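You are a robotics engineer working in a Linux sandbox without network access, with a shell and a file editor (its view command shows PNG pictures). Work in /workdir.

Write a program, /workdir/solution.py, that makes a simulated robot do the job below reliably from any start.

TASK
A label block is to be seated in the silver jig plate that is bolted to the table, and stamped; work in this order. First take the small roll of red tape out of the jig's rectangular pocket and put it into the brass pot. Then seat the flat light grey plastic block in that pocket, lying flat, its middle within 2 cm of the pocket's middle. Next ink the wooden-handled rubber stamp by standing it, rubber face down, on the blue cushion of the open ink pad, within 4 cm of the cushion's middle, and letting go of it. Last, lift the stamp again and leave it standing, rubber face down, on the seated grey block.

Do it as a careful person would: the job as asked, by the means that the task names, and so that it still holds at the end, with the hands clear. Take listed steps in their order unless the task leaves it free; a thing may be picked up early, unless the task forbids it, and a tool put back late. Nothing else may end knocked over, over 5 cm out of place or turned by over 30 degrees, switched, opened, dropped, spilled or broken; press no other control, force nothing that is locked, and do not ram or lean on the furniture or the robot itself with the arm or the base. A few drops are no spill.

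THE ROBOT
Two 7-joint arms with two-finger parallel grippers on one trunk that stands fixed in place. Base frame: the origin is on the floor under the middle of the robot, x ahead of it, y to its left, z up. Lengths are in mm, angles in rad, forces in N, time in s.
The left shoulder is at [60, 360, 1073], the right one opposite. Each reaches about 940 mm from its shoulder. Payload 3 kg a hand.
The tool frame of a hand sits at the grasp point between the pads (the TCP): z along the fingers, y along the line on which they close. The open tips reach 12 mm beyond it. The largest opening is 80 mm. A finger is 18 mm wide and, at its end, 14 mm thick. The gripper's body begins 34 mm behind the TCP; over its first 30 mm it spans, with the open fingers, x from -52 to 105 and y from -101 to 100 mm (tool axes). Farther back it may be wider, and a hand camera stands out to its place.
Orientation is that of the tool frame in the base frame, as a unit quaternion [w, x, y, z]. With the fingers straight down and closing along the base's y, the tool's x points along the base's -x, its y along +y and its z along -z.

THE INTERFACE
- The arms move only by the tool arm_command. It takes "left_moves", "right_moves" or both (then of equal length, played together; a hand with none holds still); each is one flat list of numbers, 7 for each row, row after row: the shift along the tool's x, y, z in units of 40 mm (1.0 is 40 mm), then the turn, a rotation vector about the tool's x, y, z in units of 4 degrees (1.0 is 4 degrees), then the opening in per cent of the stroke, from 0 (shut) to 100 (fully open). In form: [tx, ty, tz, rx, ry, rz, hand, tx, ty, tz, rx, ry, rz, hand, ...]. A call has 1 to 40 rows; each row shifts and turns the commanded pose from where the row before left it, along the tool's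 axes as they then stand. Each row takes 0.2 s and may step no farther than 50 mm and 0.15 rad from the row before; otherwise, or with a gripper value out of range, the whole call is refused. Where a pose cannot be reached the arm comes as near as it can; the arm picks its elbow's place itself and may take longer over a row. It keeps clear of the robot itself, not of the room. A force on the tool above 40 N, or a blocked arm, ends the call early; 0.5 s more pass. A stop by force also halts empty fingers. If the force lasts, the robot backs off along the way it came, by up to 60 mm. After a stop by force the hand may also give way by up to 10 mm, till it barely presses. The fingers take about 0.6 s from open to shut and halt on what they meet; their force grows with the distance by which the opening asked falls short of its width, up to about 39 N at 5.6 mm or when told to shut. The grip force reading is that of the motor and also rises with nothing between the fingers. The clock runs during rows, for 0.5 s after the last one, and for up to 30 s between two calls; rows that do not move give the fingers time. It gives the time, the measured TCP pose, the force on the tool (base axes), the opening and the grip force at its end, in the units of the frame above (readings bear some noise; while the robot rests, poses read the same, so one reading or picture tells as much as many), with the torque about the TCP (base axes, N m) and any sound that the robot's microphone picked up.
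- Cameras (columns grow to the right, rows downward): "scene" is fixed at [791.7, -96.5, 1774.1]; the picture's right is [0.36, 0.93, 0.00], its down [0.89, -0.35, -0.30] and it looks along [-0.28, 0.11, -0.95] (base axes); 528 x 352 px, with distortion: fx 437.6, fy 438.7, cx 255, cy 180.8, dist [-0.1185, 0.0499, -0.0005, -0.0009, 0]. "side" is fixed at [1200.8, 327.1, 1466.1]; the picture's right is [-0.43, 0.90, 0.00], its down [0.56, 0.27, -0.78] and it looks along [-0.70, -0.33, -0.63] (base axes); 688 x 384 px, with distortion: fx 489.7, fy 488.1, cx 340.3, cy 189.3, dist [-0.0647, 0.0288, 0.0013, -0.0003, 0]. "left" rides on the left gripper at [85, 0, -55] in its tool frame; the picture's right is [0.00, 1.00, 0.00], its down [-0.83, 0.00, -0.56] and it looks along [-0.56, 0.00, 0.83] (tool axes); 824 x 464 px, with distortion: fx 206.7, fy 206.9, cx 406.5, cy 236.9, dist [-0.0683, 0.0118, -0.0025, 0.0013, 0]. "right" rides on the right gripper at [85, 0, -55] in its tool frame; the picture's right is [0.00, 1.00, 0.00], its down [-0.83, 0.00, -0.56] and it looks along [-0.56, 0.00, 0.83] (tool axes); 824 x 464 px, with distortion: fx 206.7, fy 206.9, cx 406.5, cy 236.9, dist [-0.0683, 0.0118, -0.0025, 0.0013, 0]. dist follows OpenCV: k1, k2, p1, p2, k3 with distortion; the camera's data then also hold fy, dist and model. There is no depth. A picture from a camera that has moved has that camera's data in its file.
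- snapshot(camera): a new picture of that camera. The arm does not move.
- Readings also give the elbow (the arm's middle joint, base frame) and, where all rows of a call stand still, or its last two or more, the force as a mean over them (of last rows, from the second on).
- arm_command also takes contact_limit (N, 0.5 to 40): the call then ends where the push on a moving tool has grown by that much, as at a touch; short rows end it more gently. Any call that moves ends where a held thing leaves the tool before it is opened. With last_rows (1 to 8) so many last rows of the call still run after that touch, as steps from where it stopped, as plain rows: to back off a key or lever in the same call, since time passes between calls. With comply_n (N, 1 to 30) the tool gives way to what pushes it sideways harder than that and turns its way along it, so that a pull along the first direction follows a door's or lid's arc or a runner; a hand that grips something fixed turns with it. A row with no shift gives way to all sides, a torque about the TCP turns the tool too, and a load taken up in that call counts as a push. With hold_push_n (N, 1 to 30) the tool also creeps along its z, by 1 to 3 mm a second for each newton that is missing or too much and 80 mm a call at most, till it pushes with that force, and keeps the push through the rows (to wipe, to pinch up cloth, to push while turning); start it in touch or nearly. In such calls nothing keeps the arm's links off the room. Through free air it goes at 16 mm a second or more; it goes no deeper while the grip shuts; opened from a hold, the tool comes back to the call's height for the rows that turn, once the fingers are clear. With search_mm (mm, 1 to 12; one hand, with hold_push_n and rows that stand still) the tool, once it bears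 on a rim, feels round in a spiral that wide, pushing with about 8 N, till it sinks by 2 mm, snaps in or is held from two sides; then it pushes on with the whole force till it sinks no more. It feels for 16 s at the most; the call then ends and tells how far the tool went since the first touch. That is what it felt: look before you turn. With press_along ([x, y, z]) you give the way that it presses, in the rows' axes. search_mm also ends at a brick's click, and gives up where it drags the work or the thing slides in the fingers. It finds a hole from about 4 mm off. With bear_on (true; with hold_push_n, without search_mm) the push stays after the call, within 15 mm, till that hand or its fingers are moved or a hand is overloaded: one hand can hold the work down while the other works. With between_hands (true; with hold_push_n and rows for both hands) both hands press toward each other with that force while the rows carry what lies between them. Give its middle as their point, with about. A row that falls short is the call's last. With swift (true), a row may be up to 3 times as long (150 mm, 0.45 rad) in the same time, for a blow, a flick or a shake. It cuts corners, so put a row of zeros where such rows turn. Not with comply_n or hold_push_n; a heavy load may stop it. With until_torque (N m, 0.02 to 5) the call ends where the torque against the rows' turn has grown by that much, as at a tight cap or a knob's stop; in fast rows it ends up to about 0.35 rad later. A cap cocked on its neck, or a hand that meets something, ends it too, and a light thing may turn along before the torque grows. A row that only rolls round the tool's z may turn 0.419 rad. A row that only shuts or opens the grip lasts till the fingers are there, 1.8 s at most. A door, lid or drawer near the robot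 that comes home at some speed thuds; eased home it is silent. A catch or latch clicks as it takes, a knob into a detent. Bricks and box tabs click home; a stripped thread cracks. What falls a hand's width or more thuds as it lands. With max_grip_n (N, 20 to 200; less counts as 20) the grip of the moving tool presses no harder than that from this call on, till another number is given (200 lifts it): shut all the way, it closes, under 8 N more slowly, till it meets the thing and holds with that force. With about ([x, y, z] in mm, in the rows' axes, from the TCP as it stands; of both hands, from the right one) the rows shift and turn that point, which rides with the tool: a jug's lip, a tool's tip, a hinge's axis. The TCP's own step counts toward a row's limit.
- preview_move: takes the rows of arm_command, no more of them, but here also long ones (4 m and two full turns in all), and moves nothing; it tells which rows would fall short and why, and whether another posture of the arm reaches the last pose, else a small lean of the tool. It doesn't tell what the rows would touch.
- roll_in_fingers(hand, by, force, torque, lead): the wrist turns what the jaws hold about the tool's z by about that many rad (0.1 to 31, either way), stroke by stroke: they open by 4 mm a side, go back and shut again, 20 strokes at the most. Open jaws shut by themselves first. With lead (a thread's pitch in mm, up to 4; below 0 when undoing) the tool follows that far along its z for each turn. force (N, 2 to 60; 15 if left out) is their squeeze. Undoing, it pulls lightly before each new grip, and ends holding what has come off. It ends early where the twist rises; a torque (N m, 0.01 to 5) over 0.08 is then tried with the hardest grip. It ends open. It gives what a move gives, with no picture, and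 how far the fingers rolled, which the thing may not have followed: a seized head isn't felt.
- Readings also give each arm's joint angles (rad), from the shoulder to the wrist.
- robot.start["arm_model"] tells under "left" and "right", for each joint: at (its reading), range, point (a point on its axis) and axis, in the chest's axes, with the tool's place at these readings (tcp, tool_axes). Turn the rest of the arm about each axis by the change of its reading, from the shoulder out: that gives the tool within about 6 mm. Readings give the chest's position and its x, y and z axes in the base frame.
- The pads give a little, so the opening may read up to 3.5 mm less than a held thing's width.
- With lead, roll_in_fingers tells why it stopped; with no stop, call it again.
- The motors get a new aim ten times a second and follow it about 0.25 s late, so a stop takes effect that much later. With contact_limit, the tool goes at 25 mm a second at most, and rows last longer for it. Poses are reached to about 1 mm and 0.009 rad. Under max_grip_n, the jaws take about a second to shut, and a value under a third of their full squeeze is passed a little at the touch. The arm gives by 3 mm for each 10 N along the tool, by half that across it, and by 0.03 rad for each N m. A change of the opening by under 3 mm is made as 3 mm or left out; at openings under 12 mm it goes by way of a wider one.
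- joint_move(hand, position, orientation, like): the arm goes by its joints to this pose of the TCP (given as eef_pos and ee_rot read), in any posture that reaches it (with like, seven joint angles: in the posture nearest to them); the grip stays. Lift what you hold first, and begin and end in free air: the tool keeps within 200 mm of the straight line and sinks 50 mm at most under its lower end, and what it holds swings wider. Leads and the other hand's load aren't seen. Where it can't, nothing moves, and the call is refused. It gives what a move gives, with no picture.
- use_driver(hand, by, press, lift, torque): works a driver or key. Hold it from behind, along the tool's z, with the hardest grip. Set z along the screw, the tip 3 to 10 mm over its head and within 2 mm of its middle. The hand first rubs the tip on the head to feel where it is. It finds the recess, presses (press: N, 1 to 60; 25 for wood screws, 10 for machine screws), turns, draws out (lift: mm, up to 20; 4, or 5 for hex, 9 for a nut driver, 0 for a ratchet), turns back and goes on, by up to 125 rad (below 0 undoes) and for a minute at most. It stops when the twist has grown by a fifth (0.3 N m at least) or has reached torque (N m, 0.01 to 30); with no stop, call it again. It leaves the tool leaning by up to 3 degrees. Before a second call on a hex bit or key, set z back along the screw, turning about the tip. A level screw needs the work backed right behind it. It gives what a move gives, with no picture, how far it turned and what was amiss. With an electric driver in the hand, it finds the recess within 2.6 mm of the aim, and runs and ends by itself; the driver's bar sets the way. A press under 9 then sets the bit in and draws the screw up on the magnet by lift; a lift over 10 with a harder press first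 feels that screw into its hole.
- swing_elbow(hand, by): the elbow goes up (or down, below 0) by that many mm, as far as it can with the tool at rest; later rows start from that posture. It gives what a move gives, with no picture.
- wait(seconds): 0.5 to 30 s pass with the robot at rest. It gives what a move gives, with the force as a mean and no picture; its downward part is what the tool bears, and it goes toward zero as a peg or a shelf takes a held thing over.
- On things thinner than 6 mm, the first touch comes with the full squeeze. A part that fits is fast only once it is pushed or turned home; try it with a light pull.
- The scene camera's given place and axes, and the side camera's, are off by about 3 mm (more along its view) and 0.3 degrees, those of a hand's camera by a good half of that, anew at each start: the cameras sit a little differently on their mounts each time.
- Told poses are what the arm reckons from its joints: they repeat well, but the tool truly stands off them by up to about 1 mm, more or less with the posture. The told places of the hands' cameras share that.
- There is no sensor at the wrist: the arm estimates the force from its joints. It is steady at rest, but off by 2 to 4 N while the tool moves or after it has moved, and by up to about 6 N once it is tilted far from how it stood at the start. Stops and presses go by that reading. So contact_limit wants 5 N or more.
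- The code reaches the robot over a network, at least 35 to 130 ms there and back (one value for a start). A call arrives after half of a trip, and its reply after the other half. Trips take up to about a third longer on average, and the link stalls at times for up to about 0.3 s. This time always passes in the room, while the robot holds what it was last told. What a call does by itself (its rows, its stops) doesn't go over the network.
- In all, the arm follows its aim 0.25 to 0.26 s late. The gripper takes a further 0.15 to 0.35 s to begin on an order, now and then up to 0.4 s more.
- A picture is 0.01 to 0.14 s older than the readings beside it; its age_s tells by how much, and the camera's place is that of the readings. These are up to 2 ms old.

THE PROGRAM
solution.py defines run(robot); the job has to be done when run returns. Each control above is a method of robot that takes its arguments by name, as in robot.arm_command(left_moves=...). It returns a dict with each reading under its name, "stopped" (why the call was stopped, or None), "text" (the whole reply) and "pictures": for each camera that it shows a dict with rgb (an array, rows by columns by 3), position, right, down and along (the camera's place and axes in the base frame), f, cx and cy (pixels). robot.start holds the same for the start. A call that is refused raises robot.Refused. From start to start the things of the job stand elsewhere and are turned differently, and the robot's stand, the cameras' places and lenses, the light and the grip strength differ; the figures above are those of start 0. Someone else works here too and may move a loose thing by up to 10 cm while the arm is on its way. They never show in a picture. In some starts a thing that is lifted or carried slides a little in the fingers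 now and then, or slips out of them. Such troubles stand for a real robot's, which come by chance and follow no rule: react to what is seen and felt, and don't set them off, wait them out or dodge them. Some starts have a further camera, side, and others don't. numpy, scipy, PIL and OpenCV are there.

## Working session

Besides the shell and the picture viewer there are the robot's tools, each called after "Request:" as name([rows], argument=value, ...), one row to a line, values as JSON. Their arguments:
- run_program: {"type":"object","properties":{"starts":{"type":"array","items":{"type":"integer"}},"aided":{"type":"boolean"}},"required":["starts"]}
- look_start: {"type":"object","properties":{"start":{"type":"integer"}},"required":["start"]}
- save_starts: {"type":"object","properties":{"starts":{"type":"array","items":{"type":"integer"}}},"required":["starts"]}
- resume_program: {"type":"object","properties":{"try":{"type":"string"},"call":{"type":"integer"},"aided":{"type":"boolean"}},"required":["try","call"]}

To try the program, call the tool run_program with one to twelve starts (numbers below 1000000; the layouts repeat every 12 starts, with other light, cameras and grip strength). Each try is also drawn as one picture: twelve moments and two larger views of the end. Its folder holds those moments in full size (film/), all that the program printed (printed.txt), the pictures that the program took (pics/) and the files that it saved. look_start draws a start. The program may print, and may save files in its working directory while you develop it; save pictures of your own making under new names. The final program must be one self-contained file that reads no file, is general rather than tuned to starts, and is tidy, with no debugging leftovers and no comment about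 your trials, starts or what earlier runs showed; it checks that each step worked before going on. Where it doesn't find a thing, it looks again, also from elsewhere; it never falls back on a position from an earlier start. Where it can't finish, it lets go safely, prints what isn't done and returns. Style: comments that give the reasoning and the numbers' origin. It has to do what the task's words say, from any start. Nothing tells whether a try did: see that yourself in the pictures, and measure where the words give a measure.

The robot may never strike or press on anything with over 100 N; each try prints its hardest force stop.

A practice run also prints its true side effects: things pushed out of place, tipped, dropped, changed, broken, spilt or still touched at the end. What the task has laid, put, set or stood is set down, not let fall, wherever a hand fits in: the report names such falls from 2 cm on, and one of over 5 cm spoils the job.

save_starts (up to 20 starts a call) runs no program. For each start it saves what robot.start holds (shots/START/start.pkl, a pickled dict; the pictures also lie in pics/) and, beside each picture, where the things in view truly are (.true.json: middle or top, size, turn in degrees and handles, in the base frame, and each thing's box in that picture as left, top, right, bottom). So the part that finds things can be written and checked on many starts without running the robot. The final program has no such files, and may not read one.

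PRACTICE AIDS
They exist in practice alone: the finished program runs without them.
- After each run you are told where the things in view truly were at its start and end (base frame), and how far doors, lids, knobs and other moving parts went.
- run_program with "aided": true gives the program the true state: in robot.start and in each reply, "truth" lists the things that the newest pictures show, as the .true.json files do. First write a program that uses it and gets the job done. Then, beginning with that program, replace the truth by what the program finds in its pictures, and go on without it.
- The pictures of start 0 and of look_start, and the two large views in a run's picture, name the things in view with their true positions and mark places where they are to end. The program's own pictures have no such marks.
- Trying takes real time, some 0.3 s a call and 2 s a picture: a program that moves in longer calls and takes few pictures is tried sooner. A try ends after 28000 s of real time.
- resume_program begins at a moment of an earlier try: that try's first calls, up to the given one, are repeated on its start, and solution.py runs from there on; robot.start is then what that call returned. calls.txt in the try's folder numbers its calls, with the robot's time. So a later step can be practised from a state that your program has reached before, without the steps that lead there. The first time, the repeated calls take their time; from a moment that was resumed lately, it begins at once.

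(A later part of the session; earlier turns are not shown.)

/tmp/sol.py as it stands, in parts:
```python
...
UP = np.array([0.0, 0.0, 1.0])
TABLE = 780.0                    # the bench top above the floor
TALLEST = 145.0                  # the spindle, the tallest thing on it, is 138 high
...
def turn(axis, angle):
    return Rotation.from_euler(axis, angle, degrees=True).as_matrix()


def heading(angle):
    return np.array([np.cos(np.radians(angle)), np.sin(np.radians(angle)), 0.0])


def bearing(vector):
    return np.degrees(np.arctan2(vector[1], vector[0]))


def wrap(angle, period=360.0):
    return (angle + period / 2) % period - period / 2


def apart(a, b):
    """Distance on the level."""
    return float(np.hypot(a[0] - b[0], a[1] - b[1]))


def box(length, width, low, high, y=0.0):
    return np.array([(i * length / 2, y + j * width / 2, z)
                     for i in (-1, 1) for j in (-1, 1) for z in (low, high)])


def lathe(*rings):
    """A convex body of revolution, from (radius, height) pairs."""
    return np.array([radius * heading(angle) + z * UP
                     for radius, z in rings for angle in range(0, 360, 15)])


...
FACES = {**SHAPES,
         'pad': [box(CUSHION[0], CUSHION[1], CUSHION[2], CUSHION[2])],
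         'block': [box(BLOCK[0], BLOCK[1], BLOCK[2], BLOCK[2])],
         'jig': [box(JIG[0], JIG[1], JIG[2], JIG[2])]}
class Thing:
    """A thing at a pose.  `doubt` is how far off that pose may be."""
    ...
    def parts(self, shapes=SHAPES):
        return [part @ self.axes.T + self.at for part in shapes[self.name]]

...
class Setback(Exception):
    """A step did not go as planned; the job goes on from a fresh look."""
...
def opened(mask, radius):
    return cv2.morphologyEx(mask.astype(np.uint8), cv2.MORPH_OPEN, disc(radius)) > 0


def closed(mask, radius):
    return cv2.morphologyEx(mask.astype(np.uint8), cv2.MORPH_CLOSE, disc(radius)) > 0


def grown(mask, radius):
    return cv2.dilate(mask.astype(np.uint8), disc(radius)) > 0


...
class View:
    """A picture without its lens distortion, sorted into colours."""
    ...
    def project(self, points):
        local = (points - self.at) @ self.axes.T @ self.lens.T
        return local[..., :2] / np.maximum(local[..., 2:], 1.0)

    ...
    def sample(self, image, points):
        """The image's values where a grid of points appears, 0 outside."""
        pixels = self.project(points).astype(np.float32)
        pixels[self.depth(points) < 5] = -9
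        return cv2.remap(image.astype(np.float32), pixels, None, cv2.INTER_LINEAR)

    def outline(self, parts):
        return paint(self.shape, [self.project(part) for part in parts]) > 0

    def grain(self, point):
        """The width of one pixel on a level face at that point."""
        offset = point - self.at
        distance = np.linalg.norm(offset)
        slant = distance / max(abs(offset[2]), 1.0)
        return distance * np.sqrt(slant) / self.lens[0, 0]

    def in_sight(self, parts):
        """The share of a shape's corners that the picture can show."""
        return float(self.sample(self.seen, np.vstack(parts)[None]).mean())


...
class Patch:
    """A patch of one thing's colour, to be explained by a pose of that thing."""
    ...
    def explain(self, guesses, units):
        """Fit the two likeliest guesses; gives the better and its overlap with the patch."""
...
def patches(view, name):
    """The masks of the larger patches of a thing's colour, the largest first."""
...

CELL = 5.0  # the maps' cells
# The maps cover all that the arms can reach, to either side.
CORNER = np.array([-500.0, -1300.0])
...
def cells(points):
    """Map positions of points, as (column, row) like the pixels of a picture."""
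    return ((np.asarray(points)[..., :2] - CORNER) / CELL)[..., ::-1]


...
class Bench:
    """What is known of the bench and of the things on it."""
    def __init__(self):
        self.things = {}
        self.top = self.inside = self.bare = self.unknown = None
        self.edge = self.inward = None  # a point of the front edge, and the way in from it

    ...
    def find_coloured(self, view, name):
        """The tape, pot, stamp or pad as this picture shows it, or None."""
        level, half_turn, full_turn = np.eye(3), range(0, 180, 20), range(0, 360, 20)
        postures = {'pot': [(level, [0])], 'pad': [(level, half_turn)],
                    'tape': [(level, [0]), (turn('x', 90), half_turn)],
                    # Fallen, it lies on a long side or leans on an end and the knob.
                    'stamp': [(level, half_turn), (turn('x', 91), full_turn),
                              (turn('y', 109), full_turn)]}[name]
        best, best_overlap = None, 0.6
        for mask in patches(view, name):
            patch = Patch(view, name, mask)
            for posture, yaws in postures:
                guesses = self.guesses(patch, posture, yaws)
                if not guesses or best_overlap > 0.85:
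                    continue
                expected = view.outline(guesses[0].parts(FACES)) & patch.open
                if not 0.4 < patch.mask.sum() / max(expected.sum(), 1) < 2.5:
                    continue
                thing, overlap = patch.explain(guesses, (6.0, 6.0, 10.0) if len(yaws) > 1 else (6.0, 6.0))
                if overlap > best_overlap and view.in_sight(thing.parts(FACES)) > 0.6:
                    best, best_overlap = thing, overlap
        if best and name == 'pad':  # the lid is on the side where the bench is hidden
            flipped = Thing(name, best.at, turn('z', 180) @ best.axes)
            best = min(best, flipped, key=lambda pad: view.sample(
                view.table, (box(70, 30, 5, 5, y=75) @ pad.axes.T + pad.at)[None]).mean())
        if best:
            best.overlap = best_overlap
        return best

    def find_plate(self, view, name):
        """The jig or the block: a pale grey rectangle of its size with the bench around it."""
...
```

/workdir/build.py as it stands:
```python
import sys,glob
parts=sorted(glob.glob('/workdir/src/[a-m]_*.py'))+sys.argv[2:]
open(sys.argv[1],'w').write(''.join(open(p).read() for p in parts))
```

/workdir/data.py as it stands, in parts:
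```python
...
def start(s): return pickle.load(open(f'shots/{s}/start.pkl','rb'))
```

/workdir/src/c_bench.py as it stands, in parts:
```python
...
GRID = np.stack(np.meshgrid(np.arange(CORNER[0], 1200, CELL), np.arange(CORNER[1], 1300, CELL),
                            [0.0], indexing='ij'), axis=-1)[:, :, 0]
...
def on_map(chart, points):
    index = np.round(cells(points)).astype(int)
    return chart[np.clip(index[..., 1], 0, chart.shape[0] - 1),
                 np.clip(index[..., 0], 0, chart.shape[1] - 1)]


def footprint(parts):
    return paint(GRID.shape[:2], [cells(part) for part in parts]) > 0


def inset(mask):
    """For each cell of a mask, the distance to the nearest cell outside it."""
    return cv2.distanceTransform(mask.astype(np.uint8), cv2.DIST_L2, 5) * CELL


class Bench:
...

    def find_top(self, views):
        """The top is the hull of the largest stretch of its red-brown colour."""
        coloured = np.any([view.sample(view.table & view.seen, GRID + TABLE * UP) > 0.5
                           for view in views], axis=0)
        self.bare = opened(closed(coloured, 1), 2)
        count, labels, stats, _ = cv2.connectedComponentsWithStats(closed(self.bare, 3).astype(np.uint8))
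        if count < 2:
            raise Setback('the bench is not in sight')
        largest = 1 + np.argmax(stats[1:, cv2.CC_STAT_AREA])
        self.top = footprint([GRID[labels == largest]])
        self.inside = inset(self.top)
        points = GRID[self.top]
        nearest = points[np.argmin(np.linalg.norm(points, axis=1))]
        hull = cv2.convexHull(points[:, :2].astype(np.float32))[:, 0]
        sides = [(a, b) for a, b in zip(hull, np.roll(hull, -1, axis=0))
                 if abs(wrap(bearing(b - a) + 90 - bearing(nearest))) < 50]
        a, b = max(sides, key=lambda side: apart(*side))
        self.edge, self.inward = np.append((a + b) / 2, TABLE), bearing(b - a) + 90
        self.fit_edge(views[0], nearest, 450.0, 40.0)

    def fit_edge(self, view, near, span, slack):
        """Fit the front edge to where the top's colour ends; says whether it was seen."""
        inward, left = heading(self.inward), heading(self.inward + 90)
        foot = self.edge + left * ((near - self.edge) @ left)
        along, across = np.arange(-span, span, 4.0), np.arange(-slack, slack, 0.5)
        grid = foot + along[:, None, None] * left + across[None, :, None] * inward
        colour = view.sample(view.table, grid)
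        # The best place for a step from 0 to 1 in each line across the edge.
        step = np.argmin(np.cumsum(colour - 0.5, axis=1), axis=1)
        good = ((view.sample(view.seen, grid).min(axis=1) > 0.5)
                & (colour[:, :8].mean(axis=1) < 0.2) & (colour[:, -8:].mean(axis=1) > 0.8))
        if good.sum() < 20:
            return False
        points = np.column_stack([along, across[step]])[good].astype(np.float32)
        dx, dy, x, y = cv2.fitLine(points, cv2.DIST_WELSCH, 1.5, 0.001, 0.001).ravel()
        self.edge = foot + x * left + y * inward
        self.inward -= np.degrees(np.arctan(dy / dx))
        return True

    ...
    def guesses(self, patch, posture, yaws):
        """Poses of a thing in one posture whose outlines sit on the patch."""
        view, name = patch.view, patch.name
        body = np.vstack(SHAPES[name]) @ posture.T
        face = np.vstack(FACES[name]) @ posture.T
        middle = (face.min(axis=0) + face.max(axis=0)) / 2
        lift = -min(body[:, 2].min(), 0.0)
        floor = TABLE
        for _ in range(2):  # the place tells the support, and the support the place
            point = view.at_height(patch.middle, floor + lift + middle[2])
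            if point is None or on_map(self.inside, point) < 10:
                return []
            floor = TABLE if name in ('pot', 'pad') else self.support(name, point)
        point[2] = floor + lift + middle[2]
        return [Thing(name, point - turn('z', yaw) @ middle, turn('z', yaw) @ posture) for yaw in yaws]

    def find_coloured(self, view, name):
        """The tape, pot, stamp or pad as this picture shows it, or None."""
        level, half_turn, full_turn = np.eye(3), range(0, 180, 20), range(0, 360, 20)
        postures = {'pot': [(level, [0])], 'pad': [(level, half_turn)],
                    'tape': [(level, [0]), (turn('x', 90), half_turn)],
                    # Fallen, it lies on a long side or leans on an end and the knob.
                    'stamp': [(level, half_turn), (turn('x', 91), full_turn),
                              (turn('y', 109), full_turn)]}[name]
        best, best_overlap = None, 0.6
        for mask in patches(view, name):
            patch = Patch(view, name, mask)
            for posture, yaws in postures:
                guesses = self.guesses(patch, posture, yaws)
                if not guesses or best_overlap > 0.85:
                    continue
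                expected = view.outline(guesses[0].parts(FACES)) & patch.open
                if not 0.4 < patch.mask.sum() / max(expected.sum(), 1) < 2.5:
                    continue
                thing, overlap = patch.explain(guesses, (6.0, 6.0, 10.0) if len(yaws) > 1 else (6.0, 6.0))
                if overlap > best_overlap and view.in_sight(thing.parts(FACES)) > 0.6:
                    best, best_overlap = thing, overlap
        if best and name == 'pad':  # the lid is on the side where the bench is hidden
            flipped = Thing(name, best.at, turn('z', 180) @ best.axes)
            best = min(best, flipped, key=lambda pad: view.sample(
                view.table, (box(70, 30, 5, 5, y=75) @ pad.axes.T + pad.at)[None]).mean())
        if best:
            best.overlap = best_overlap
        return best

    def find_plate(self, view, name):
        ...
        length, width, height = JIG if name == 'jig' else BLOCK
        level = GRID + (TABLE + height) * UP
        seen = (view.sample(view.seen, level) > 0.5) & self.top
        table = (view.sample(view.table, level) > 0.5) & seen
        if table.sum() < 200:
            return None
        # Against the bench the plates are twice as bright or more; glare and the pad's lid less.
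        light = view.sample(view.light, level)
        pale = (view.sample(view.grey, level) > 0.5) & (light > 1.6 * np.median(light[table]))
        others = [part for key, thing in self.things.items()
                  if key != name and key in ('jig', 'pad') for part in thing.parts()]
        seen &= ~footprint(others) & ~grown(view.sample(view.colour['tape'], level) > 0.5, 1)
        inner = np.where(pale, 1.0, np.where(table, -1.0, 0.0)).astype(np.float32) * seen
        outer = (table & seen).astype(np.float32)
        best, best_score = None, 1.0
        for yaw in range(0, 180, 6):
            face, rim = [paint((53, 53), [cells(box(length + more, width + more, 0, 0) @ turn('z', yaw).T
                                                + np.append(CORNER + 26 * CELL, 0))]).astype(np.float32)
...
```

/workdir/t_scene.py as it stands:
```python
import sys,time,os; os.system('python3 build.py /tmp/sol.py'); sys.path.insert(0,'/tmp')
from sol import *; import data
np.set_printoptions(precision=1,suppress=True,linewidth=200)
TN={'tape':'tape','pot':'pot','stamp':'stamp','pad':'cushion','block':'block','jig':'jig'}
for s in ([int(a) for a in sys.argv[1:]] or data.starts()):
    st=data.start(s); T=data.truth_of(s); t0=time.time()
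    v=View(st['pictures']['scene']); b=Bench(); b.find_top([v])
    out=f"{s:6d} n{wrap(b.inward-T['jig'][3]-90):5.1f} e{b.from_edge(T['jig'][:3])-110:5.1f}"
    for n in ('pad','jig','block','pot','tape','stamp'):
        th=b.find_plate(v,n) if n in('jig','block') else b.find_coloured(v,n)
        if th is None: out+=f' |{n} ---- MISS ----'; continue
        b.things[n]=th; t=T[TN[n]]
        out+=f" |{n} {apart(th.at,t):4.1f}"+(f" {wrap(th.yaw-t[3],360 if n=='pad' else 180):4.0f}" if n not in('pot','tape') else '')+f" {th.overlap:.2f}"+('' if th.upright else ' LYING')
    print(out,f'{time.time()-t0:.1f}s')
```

View /tmp/a.png

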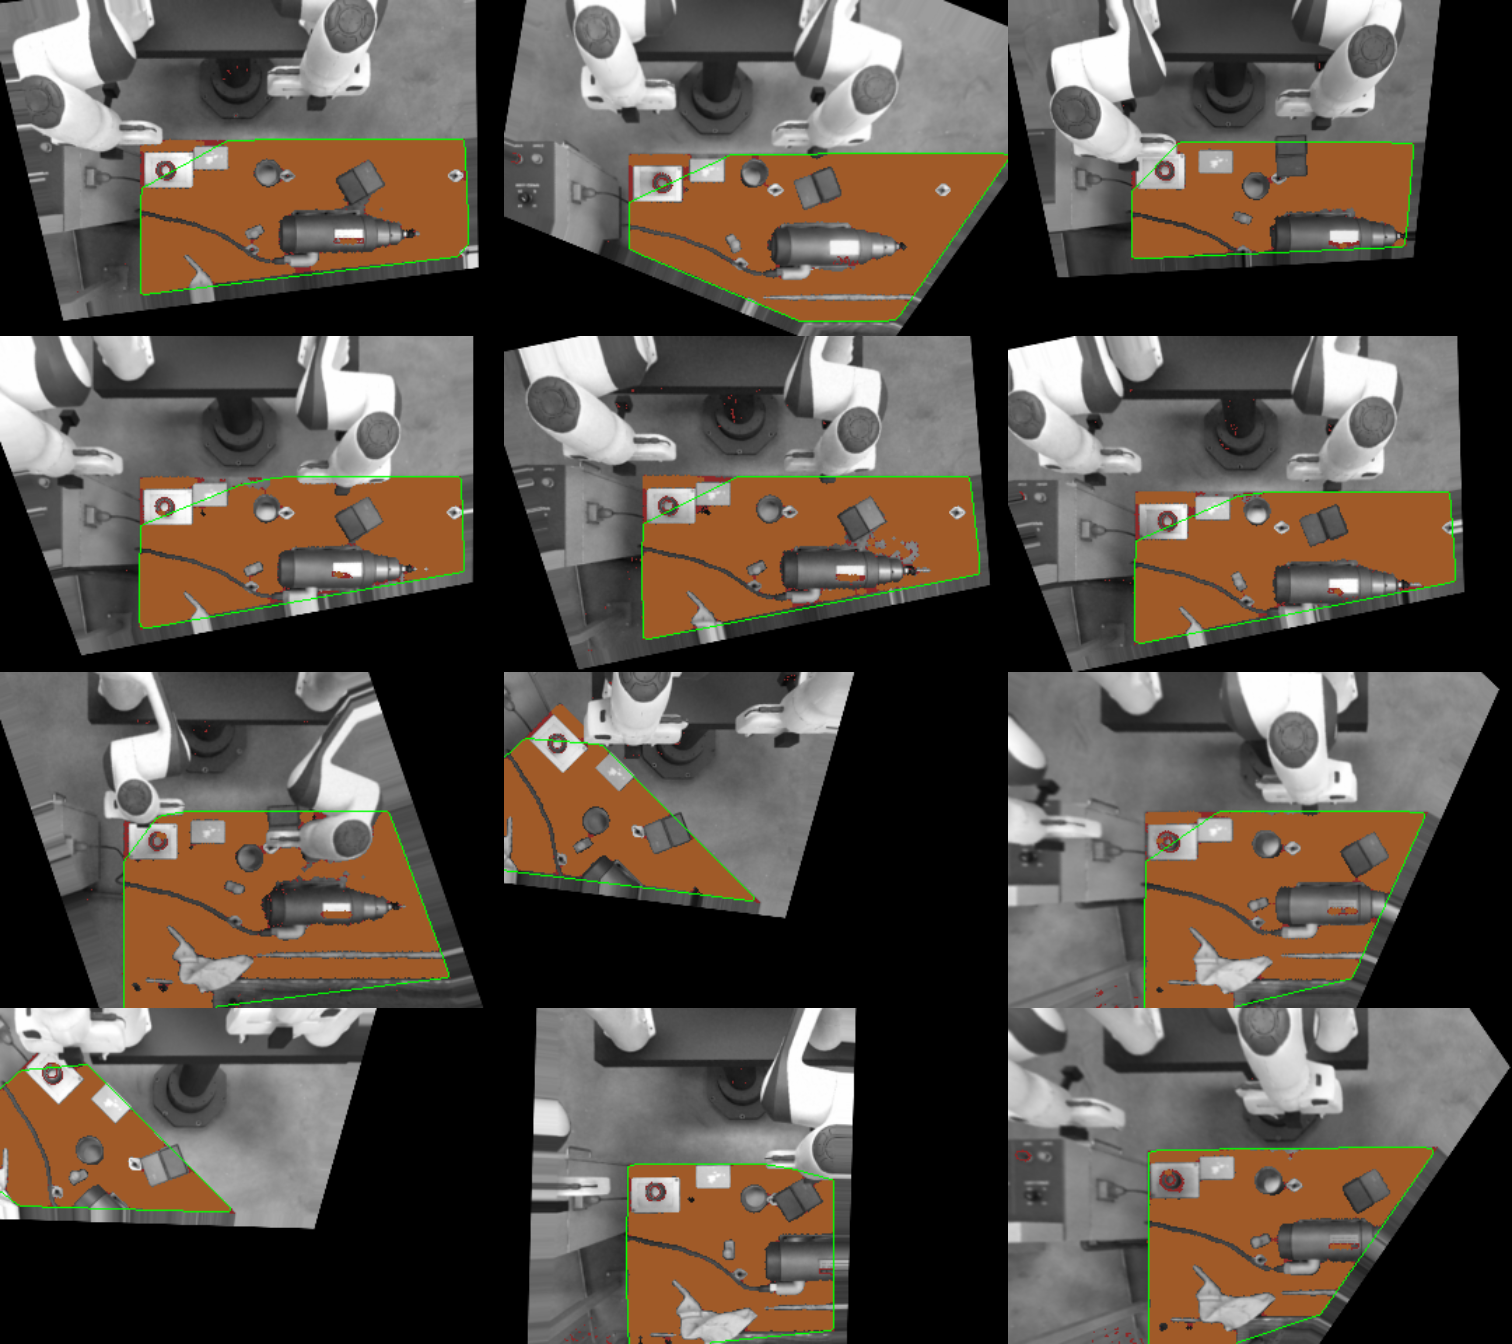

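```bash
cd /workdir && python3 - <<'E'
import re
p='src/c_bench.py'; s=open(p).read()
a=s.index('    def find_top'); b=s.index('    def fit_edge')
s=s[:a]+'''    def find_top(self, views):
        """The top is the rectangle round the largest stretch of its red-brown colour."""
        coloured = np.any([view.sample(view.table & view.seen, GRID + TABLE * UP) > 0.5
                           for view in views], axis=0)
        bare = opened(coloured, 2)
        count, labels, stats, _ = cv2.connectedComponentsWithStats(grown(bare, 8).astype(np.uint8))
        if count < 2:
            raise Setback('the bench is not in sight')
        points = GRID[bare & (labels == 1 + np.argmax(stats[1:, cv2.CC_STAT_AREA]))]
        nearest = points[np.argmin(np.linalg.norm(points, axis=1))]

        def straightness(angle):  # how much of the top lies along its front if that is the way in
            depth = points @ heading(angle)
            return np.sum(depth < np.percentile(depth, 0.1) + 15)

        self.inward = max(bearing(nearest) + np.arange(-45, 45, 0.5), key=straightness)
        frame = turn('z', self.inward)
        low, high = np.percentile(points @ frame, (0.05, 99.95), axis=0)
        self.edge = frame @ [low[0], (low[1] + high[1]) / 2, TABLE]
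        self.fit_edge(views[0], self.edge, (high[1] - low[1]) / 2, 25.0)
        self.top = footprint([(box(*(high - low)[:2], 0, 0) + (low + high) / 2) @ frame.T])
        self.inside = inset(self.top)

'''+s[b:]
s=s.replace('''            best = min(best, flipped, key=lambda pad: view.sample(
                view.table, (box(70, 30, 5, 5, y=75) @ pad.axes.T + pad.at)[None]).mean())
''','''            lid = np.array([(x, y, 5) for x in range(-45, 50, 10) for y in range(45, 105, 10)])
            best = max(best, flipped, key=lambda pad: np.mean(
                view.sample(~view.table, (lid @ pad.axes.T + pad.at)[None])
                * on_map(self.top, lid @ pad.axes.T + pad.at)))
''')
s=s.replace('''        pale = (view.sample(view.grey, level) > 0.5) & (light > 1.6 * np.median(light[table]))
''','''        bright = light > 1.6 * np.median(light[table])
        pale, table = bright & (view.sample(view.grey, level) > 0.5), table & ~bright
''')
s=s.replace("on_map(self.inside, point) < 10","not on_map(grown(self.top, 4), point)")
open(p,'w').write(s)
E
python3 t_scene.py | awk '{print}' | cut -c1-175 | grep -E "MISS|LYING| -?1[5-9][0-9] |n +-?[1-9]\.|[0-9]{3}\.[0-9]| 1\.[012][0-9]" 
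```

```text
    15 n -0.2 e -3.2 |pad  6.4    0 0.86 |jig  3.8   -0 1.24 |block  4.9   -0 1.59 |pot  6.7 0.98 |tape  4.8 0.89 |stamp  5.9   -1 0.93 1.7s
    17 n  0.0 e -2.5 |pad  5.9   -0 0.80 |jig  6.7    0 1.36 |block  5.6    0 1.29 |pot  6.0 0.96 |tape  7.2 0.83 |stamp  5.1    1 0.91 1.6s
    24 n -0.4 e 10.5 |pad  8.7   -1 0.80 |jig 10.5   -0 1.34 |block  9.5   -0 1.54 |pot  8.0 0.97 |tape 11.0 0.93 |stamp 490.4  -57 0.90 1.7s
    26 n  0.0 e  3.1 |pad  5.1    1 0.78 |jig  5.0   -0 1.29 |block  5.7    0 1.53 |pot  4.4 0.90 |tape  5.6 0.85 |stamp  6.9    3 0.93 1.7s
    37 n -0.3 e  1.3 |pad  2.9   -0 0.81 |jig  1.8   -0 1.41 |block  0.9   -0 1.28 |pot  1.6 0.97 |tape  1.8 0.86 |stamp  1.4    1 0.89 1.4s
  1050 n  0.7 e -6.2 |pad  1.3    1 0.80 |jig  6.1    1 1.18 |block  4.9    1 1.49 |pot  2.4 0.89 |tape 18.7 0.88 LYING |stamp  2.4    1 0.91 1.9s
345678 n  0.0 e  2.7 |pad  6.1    1 0.80 |jig  6.0    0 1.22 |block  5.8    0 1.47 |pot  7.6 0.88 |tape  5.9 0.84 LYING |stamp  6.9    0 0.89 1.9s
567893 n -0.1 e 12.4 |pad 11.3    0 0.79 |jig 12.6    0 1.19 |block 12.7    0 1.36 |pot 11.4 0.95 |tape 14.1 0.90 |stamp 10.8   -0 0.93 1.7s
```

```bash
cd /workdir && cat > /tmp/t.py <<'E'
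import sys; sys.path.insert(0,'/tmp'); sys.path.insert(0,'/workdir')
from sol import *; import data
ims=[]
for s,n in ((24,'stamp'),(1050,'tape'),(345678,'tape'),(0,'pad')):
    st=data.start(s); v=View(st['pictures']['scene']); b=Bench(); b.find_top([v]); b.things['jig']=b.find_plate(v,'jig')
    th=b.find_coloured(v,n); print(th.at)
    c=st['pictures']['scene']; K=np.array([[c['f'],0,c['cx']],[0,c['fy'],c['cy']],[0,0,1]])
    m=cv2.initUndistortRectifyMap(K,np.array(c['dist']),None,v.lens,v.shape[::-1],cv2.CV_32FC1)
    im=cv2.remap(c['rgb'][:,:,::-1].copy(),*m,cv2.INTER_LINEAR)
    u=v.project(th.at).astype(int); r=40
    crop=cv2.resize(cv2.getRectSubPix(im,(2*r+1,2*r+1),(float(u[0]),float(u[1]))),None,fx=5,fy=5,interpolation=cv2.INTER_CUBIC)
    mk=cv2.resize(cv2.getRectSubPix(v.colour[n].astype(np.uint8)*255,(2*r+1,2*r+1),(float(u[0]),float(u[1]))),None,fx=5,fy=5,interpolation=cv2.INTER_NEAREST)
    mk=cv2.cvtColor(mk,cv2.COLOR_GRAY2BGR)
    for p in th.parts(FACES):
        h=cv2.convexHull(((v.project(p)-u+r+0.5)*5).astype(np.int32)); cv2.polylines(crop,[h],True,(0,255,0)); cv2.polylines(mk,[h],True,(0,200,0))
    ims.append(np.vstack([crop,mk]))
cv2.imwrite('/tmp/a.png',np.hstack(ims))
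E
python3 /tmp/t.py
```

```text
[1290.66890972   41.6467494   780.        ]
[ 621.25256446 -192.30657977  821.        ]
[ 612.47600443 -202.3358764   821.        ]
[634.36678965 285.14077109 780.        ]
```

View /tmp/a.png

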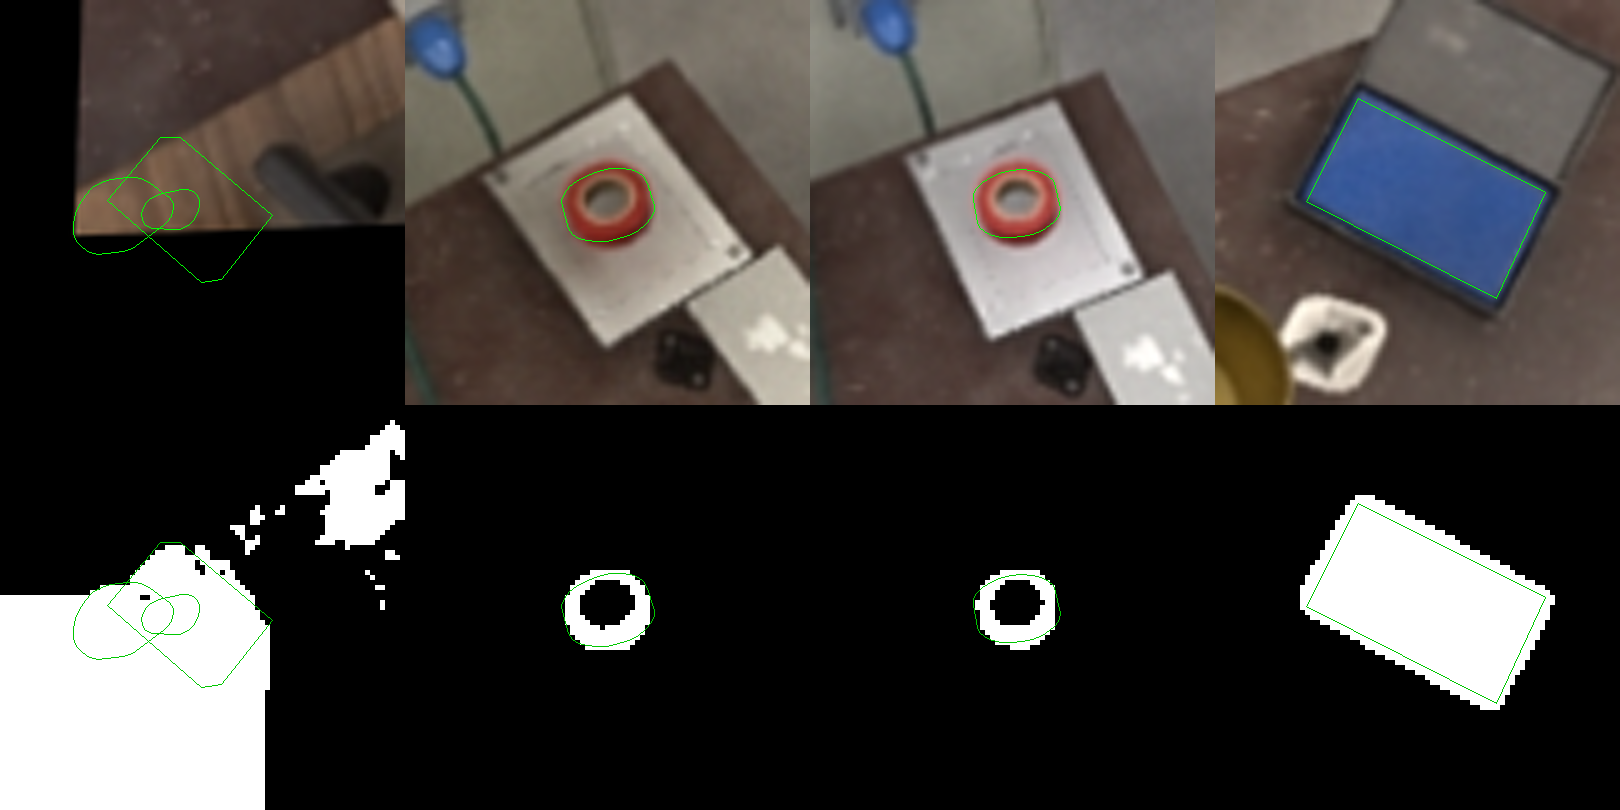

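```bash
cd /workdir && python3 - <<'E'
p='src/c_bench.py'; s=open(p).read()
s=s.replace('''        self.top = self.inside = self.bare = self.unknown = None
''','''        self.top = self.inside = self.bare = None
        self.fixtures = []              # (height, distance map) of all that isn't a known thing
''')
s=s.replace('''            if point is None or not on_map(grown(self.top, 4), point):
                return []
''','''            if point is None or np.hypot(*point[:2]) > WORK_RADIUS or not on_map(grown(self.top, 4), point):
                return []
''')
s=s.replace('''CELL = 5.0  # the maps' cells
''','''WORK_RADIUS = 1100.0  # neither arm gets farther from the robot's middle
CELL = 5.0            # the maps' cells
''')
a=s.index("        best, best_overlap = None, 0.6"); b=s.index("        if best and name == 'pad'")
s=s[:a]+'''        known = self.things.get(name)
        best, best_overlap = None, 0.65
        for mask in patches(view, name):
            patch = Patch(view, name, mask)
            for posture, yaws in postures:
                guesses = self.guesses(patch, posture, yaws)
                if not guesses or best_overlap > 0.88:
                    continue
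                expected = view.outline(guesses[0].parts(FACES)) & patch.open
                if not 0.4 < patch.mask.sum() / max(expected.sum(), 1) < 2.5:
                    continue
                thing, overlap = patch.explain(guesses, (6.0, 6.0, 10.0) if len(yaws) > 1 else (6.0, 6.0))
                # From afar two postures can look alike: a change of posture has to be plain.
                if thing.upright != (known.upright if known else True):
                    overlap -= 0.08
                if overlap > best_overlap and view.in_sight(thing.parts(FACES)) > 0.6:
                    best, best_overlap = thing, overlap
'''+s[b:]
s+='''
    def update(self, view, names):
        """Take in what a picture shows of these things; gives the names it found."""
        found = set()
        for name in names:
            thing = self.find_plate(view, name) if name in ('jig', 'block') else self.find_coloured(view, name)
            if not thing or view.grain(thing.at) > 5:
                continue
            found.add(name)
            thing.doubt = 2 + 4 * view.grain(thing.at)
            known = self.things.get(name)
            # A coarser picture overrules a finer one only where the thing has plainly moved.
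            if (not known or thing.doubt < known.doubt + 2 or thing.upright != known.upright
                    or apart(thing.at, known.at) > thing.doubt + known.doubt):
                self.things[name] = thing
        return found

    # -- what is in the way

    def chart_fixtures(self, views):
        """Heights of what else stands on the bench.

        A place is free from that height up at which a camera sees the bench
        or a known thing through it.  Stretches under 45 mm wide that hide the
        bench (ports, scratches, the cord) are flat.
        """
        known = [part for thing in self.things.values() for part in thing.parts()]
        clear = [(view, (view.table | grown(view.outline(known), 3)) & view.seen) for view in views]
        self.fixtures, standing = [], self.top
        for height in (45.0, 70.0, 95.0, 120.0):
            free = np.any([view.sample(mask, GRID + (TABLE + height) * UP) > 0.5 for view, mask in clear], axis=0)
            standing = standing & opened(~opened(free, 2), 4)
            self.fixtures.append((TABLE + min(height + 25, TALLEST), inset(~standing)))
        # Beside the bench nothing was measured, and a cabinet stands there: keep above 1080.
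        beside = ((GRID - self.edge) @ heading(self.inward) > -150) & (inset(~self.top) > 150)
        self.fixtures.append((1080.0, inset(~beside)))
        self.bare = self.top & closed(np.any([view.sample(view.table & view.seen, GRID + TABLE * UP) > 0.5
                                              for view in views[:1]], axis=0), 1)
        self.bare |= footprint(known) & self.top

    def obstacles(self, but=()):
        """(height, distance map) of the fixtures and of all things but those named."""
        layers = list(self.fixtures)
        for name, thing in self.things.items():
            if name not in but:
                layers += [(part[:, 2].max(), inset(~footprint([part]))) for part in thing.parts()]
        return Obstacles(layers)

    def free_spots(self, name):
        """Bare places, 25 mm apart, that have 55 mm of room and lie well in from the edges."""
        others = [part for key, thing in self.things.items() if key != name for part in thing.parts()]
        room = (inset(self.bare & ~footprint(others)) > 55) & (self.inside > 75)
        return GRID[::5, ::5][room[::5, ::5]] + TABLE * UP


class Obstacles:
    """Upright prisms, each given by its height and a map of the distance to it."""

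    def __init__(self, layers):
        self.heights = np.array([height for height, _ in layers])
        self.maps = np.stack([chart for _, chart in layers], axis=-1)

    def clearance(self, points):
        above = np.maximum(points[:, 2:] - self.heights, 0)
        return float(np.hypot(on_map(self.maps, points), above).min())

    def lift(self, points, margin):
        """By how much the points must rise to pass over all that is within the margin."""
        needed = self.heights + margin - points[:, 2:]
        return np.max(needed, where=on_map(self.maps, points) < margin, initial=-np.inf)
'''
open(p,'w').write(s)
E
cat > src/d_arm.py <<'E'

# ---------------------------------------------------------------- the arms
# A hand's pose is (x, y, z, yaw, pitch, roll).  With all angles 0 the fingers
# point down and the camera is on the side toward -x.  Pitch leans the fingers
# about their closing line, above 0 with the camera under; roll tips that line.

FINGERS_DOWN = np.diag([-1.0, 1.0, -1.0])
STROKE, TIP = 80.0, 12.0


def pose_at(point, yaw, pitch=0.0, roll=0.0):
    return np.array([*point, yaw, pitch, roll], float)


def axes_of(pose):
    return turn('ZYX', pose[3:] * [1, -1, -1]) @ FINGERS_DOWN


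def pose_of(point, axes):
    yaw, pitch, roll = Rotation.from_matrix(axes @ FINGERS_DOWN).as_euler('ZYX', degrees=True)
    return pose_at(point, yaw, -pitch, -roll)


def shifted(pose, offset):
    return pose + [*offset, 0, 0, 0]


def placed(points, pose):
    return points @ axes_of(pose).T + pose[:3]


def between(start, end, step, angle):
    """Poses from start (left out) to end, no more than a step and an angle apart."""
    change = end - start
    count = int(np.ceil(max(np.linalg.norm(change[:3]) / step, np.linalg.norm(change[3:]) / angle, 1)))
    return [start + change * (index + 1) / count for index in range(count)]


def in_hand(thing, pose):
    axes = axes_of(pose)
    return Thing(thing.name, (thing.at - pose[:3]) @ axes, axes.T @ thing.axes)


def in_room(held, pose):
    return Thing(held.name, placed(held.at, pose), axes_of(pose) @ held.axes)


def hand_for(held, at, axes):
    """The hand's pose that brings what it holds to that place and attitude."""
    hand = axes @ held.axes.T
    return pose_of(at - hand @ held.at, hand)


def lattice(xs, ys, zs):
    return np.array(list(itertools.product(xs, ys, zs)), float)


def finger_parts(gap):
    """Both fingers in the tool's frame: 14 mm thick at the tip, 27 at the root."""
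    return [np.vstack([lattice((-9, 9), side * (gap / 2 + np.array([0, 14])), [TIP]),
                       lattice((-13, 13), side * (gap / 2 + np.array([0, 27])), [-34])])
            for side in (-1, 1)]


# The underside of the gripper, its box at the back, the camera, and the wrist.
HAND = np.vstack([lattice((-28, 0, 28), np.linspace(-101, 101, 13), (-36, -66)),
                  lattice([-53], (-30, 0, 30), (-46, -76)),
                  lattice((55, 80, 103), (-22, 0, 22), (-54, -84)),
                  lathe((50, -105), (55, -140), (85, -175), (100, -215))])


def hand_points(gap):
    return np.vstack([HAND, *finger_parts(gap), *[(part[:4] + part[4:]) / 2 for part in finger_parts(gap)]])


class Arm:
    """One arm: its reach, its rows and its camera."""

    def __init__(self, robot, side):
        self.robot, self.side, self.reading = robot, side, robot.start
        self.sign = 1 if side == 'left' else -1
        self.shoulder = np.add(robot.start['chest position'], robot.start['arm_model'][side]['point'][0])
        self.opening = min(self.gap, STROKE)
        self.held = None  # the thing in the fingers, in the tool's frame

    @property
    def gap(self):
        return self.reading[self.side + '_finger_gap']

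    @property
    def pose(self):
        w, x, y, z = self.reading[self.side + '_ee_rot']
        return self.wound(pose_of(self.reading[self.side + '_eef_pos'],
                                  Rotation.from_quat([x, y, z, w]).as_matrix()))

    def twist(self, pose):
        """The last joint's turn from the middle of its range, which is 164 degrees each way."""
        return wrap(pose[3] - bearing(pose[:3] - self.shoulder) + 45 * self.sign)

    def wound(self, pose):
        """The same pose, its yaw counted so that no move passes the last joint's stop."""
        middle = bearing(pose[:3] - self.shoulder) - 45 * self.sign
        return pose_at(pose[:3], middle + self.twist(pose), *pose[4:])

    def slack(self, pose):
        """The reach to spare.  By the arm's model the wrist lies 207 behind the TCP
        and 88 to the side, and gets 719 from the shoulder with the elbow straight."""
        along = axes_of(pose)[:, 2]
        offset = self.shoulder - pose[:3] + 207 * along
        axial = offset @ along
        return 719 - np.hypot(axial, np.linalg.norm(offset - axial * along) - 88)

    def rows(self, poses, step, angle):
        rows, last = [], self.pose
        for target in poses:
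            for pose in between(last, target, step, angle):
                axes = axes_of(last)
                spin = Rotation.from_matrix(axes.T @ axes_of(pose)).as_rotvec(degrees=True)
                rows.append([*((pose - last)[:3] @ axes / 40), *(spin / 4), 100 * self.opening / STROKE])
                last = pose
        return rows

    def can_follow(self, poses):
        """Whether the arm gets through these poses from its present posture."""
        rows = self.rows(poses, 300.0, 45.0)
        try:
            reply = self.robot.preview_move(**{self.side + '_moves': np.ravel(rows).tolist()})
        except self.robot.Refused:
            return False
        return 'fall short' not in reply['text']

    def send(self, rows, **options):
        """Play the rows; gives the reason if they were cut short."""
        for first in range(0, len(rows), 40):
            moves = {self.side + '_moves': np.ravel(rows[first:first + 40]).tolist()}
            self.reading = self.robot.arm_command(**moves, **options)
            if self.reading['stopped']:
                break
        return self.reading['stopped']

    def move(self, *poses, step=45.0, angle=7.0, **options):
        """Go through the poses in free air."""
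        stopped = self.send(self.rows(poses, step, angle), **options)
        miss = self.pose - poses[-1]
        if stopped or np.linalg.norm(miss[:3]) > 8 or np.abs(wrap(miss[3:])).max() > 4:
            raise Setback(f'the {self.side} arm did not get through: {stopped or "it fell short"}')

    def feel(self, pose, force=6.0):
        """Go slowly toward a pose; says whether something was touched on the way."""
        return bool(self.send(self.rows([pose], 4.0, 2.0), contact_limit=force))

    def set_gap(self, opening):
        self.opening = opening
        self.send([[0.0] * 6 + [100 * opening / STROKE]])

    def view(self):
        """A picture from the hand's camera, in which the hand itself counts as unseen."""
        picture = self.robot.snapshot(camera=self.side)['pictures'][self.side]
        own = finger_parts(self.gap) + [lattice((-28, 22), (-101, 101), (-34, -50))]
        return View(picture, [placed(part, self.pose) for part in own])
E
cat > /tmp/t.py <<'E'
import sys,os; os.system('python3 /workdir/build.py /tmp/sol.py'); sys.path.insert(0,'/tmp'); sys.path.insert(0,'/workdir')
from sol import *; import data
class R: pass
ims=[]
for s in [int(a) for a in sys.argv[1:]]:
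    st=data.start(s); R.start=st
    views=[View(st['pictures']['scene'])]
    for side in('left','right'):
        a=Arm(R,side); R.snapshot=lambda camera:st; views.append(a.view())
    b=Bench(); b.find_top(views); b.update(views[0],('pad','jig','block','pot','tape','stamp')); b.chart_fixtures(views)
    L=views[0].sample(views[0].light,GRID+TABLE*UP)
    im=np.repeat(L[...,None],3,2).clip(0,255).astype(np.uint8)
    for (h,m),c in zip(b.fixtures,[(255,0,0),(255,200,0),(0,255,0),(0,200,255),(0,0,255)]): im[m==0]=im[m==0]//2+np.array(c)//2
    for p in b.free_spots('tape'): 
        c=cells(p).astype(int); im[c[1],c[0]]=(255,0,255)
    ims.append(cv2.resize(im[120:340,100:460],None,fx=1.4,fy=1.4))
v=views[1]; im=np.repeat(v.light[...,None],3,2).clip(0,255).astype(np.uint8); im[~v.seen,2]=255; cv2.imwrite('/tmp/b.png',im)
while len(ims)%3: ims.append(ims[0]*0)
cv2.imwrite('/tmp/a.png',np.vstack([np.hstack(ims[i:i+3]) for i in range(0,len(ims),3)]+[cv2.copyMakeBorder(im,0,0,0,ims[0].shape[1]*3-im.shape[1],0)]))
E
python3 /tmp/t.py 0 1 2 3 4 5 30 39 8 
```

```text
(no output)
```

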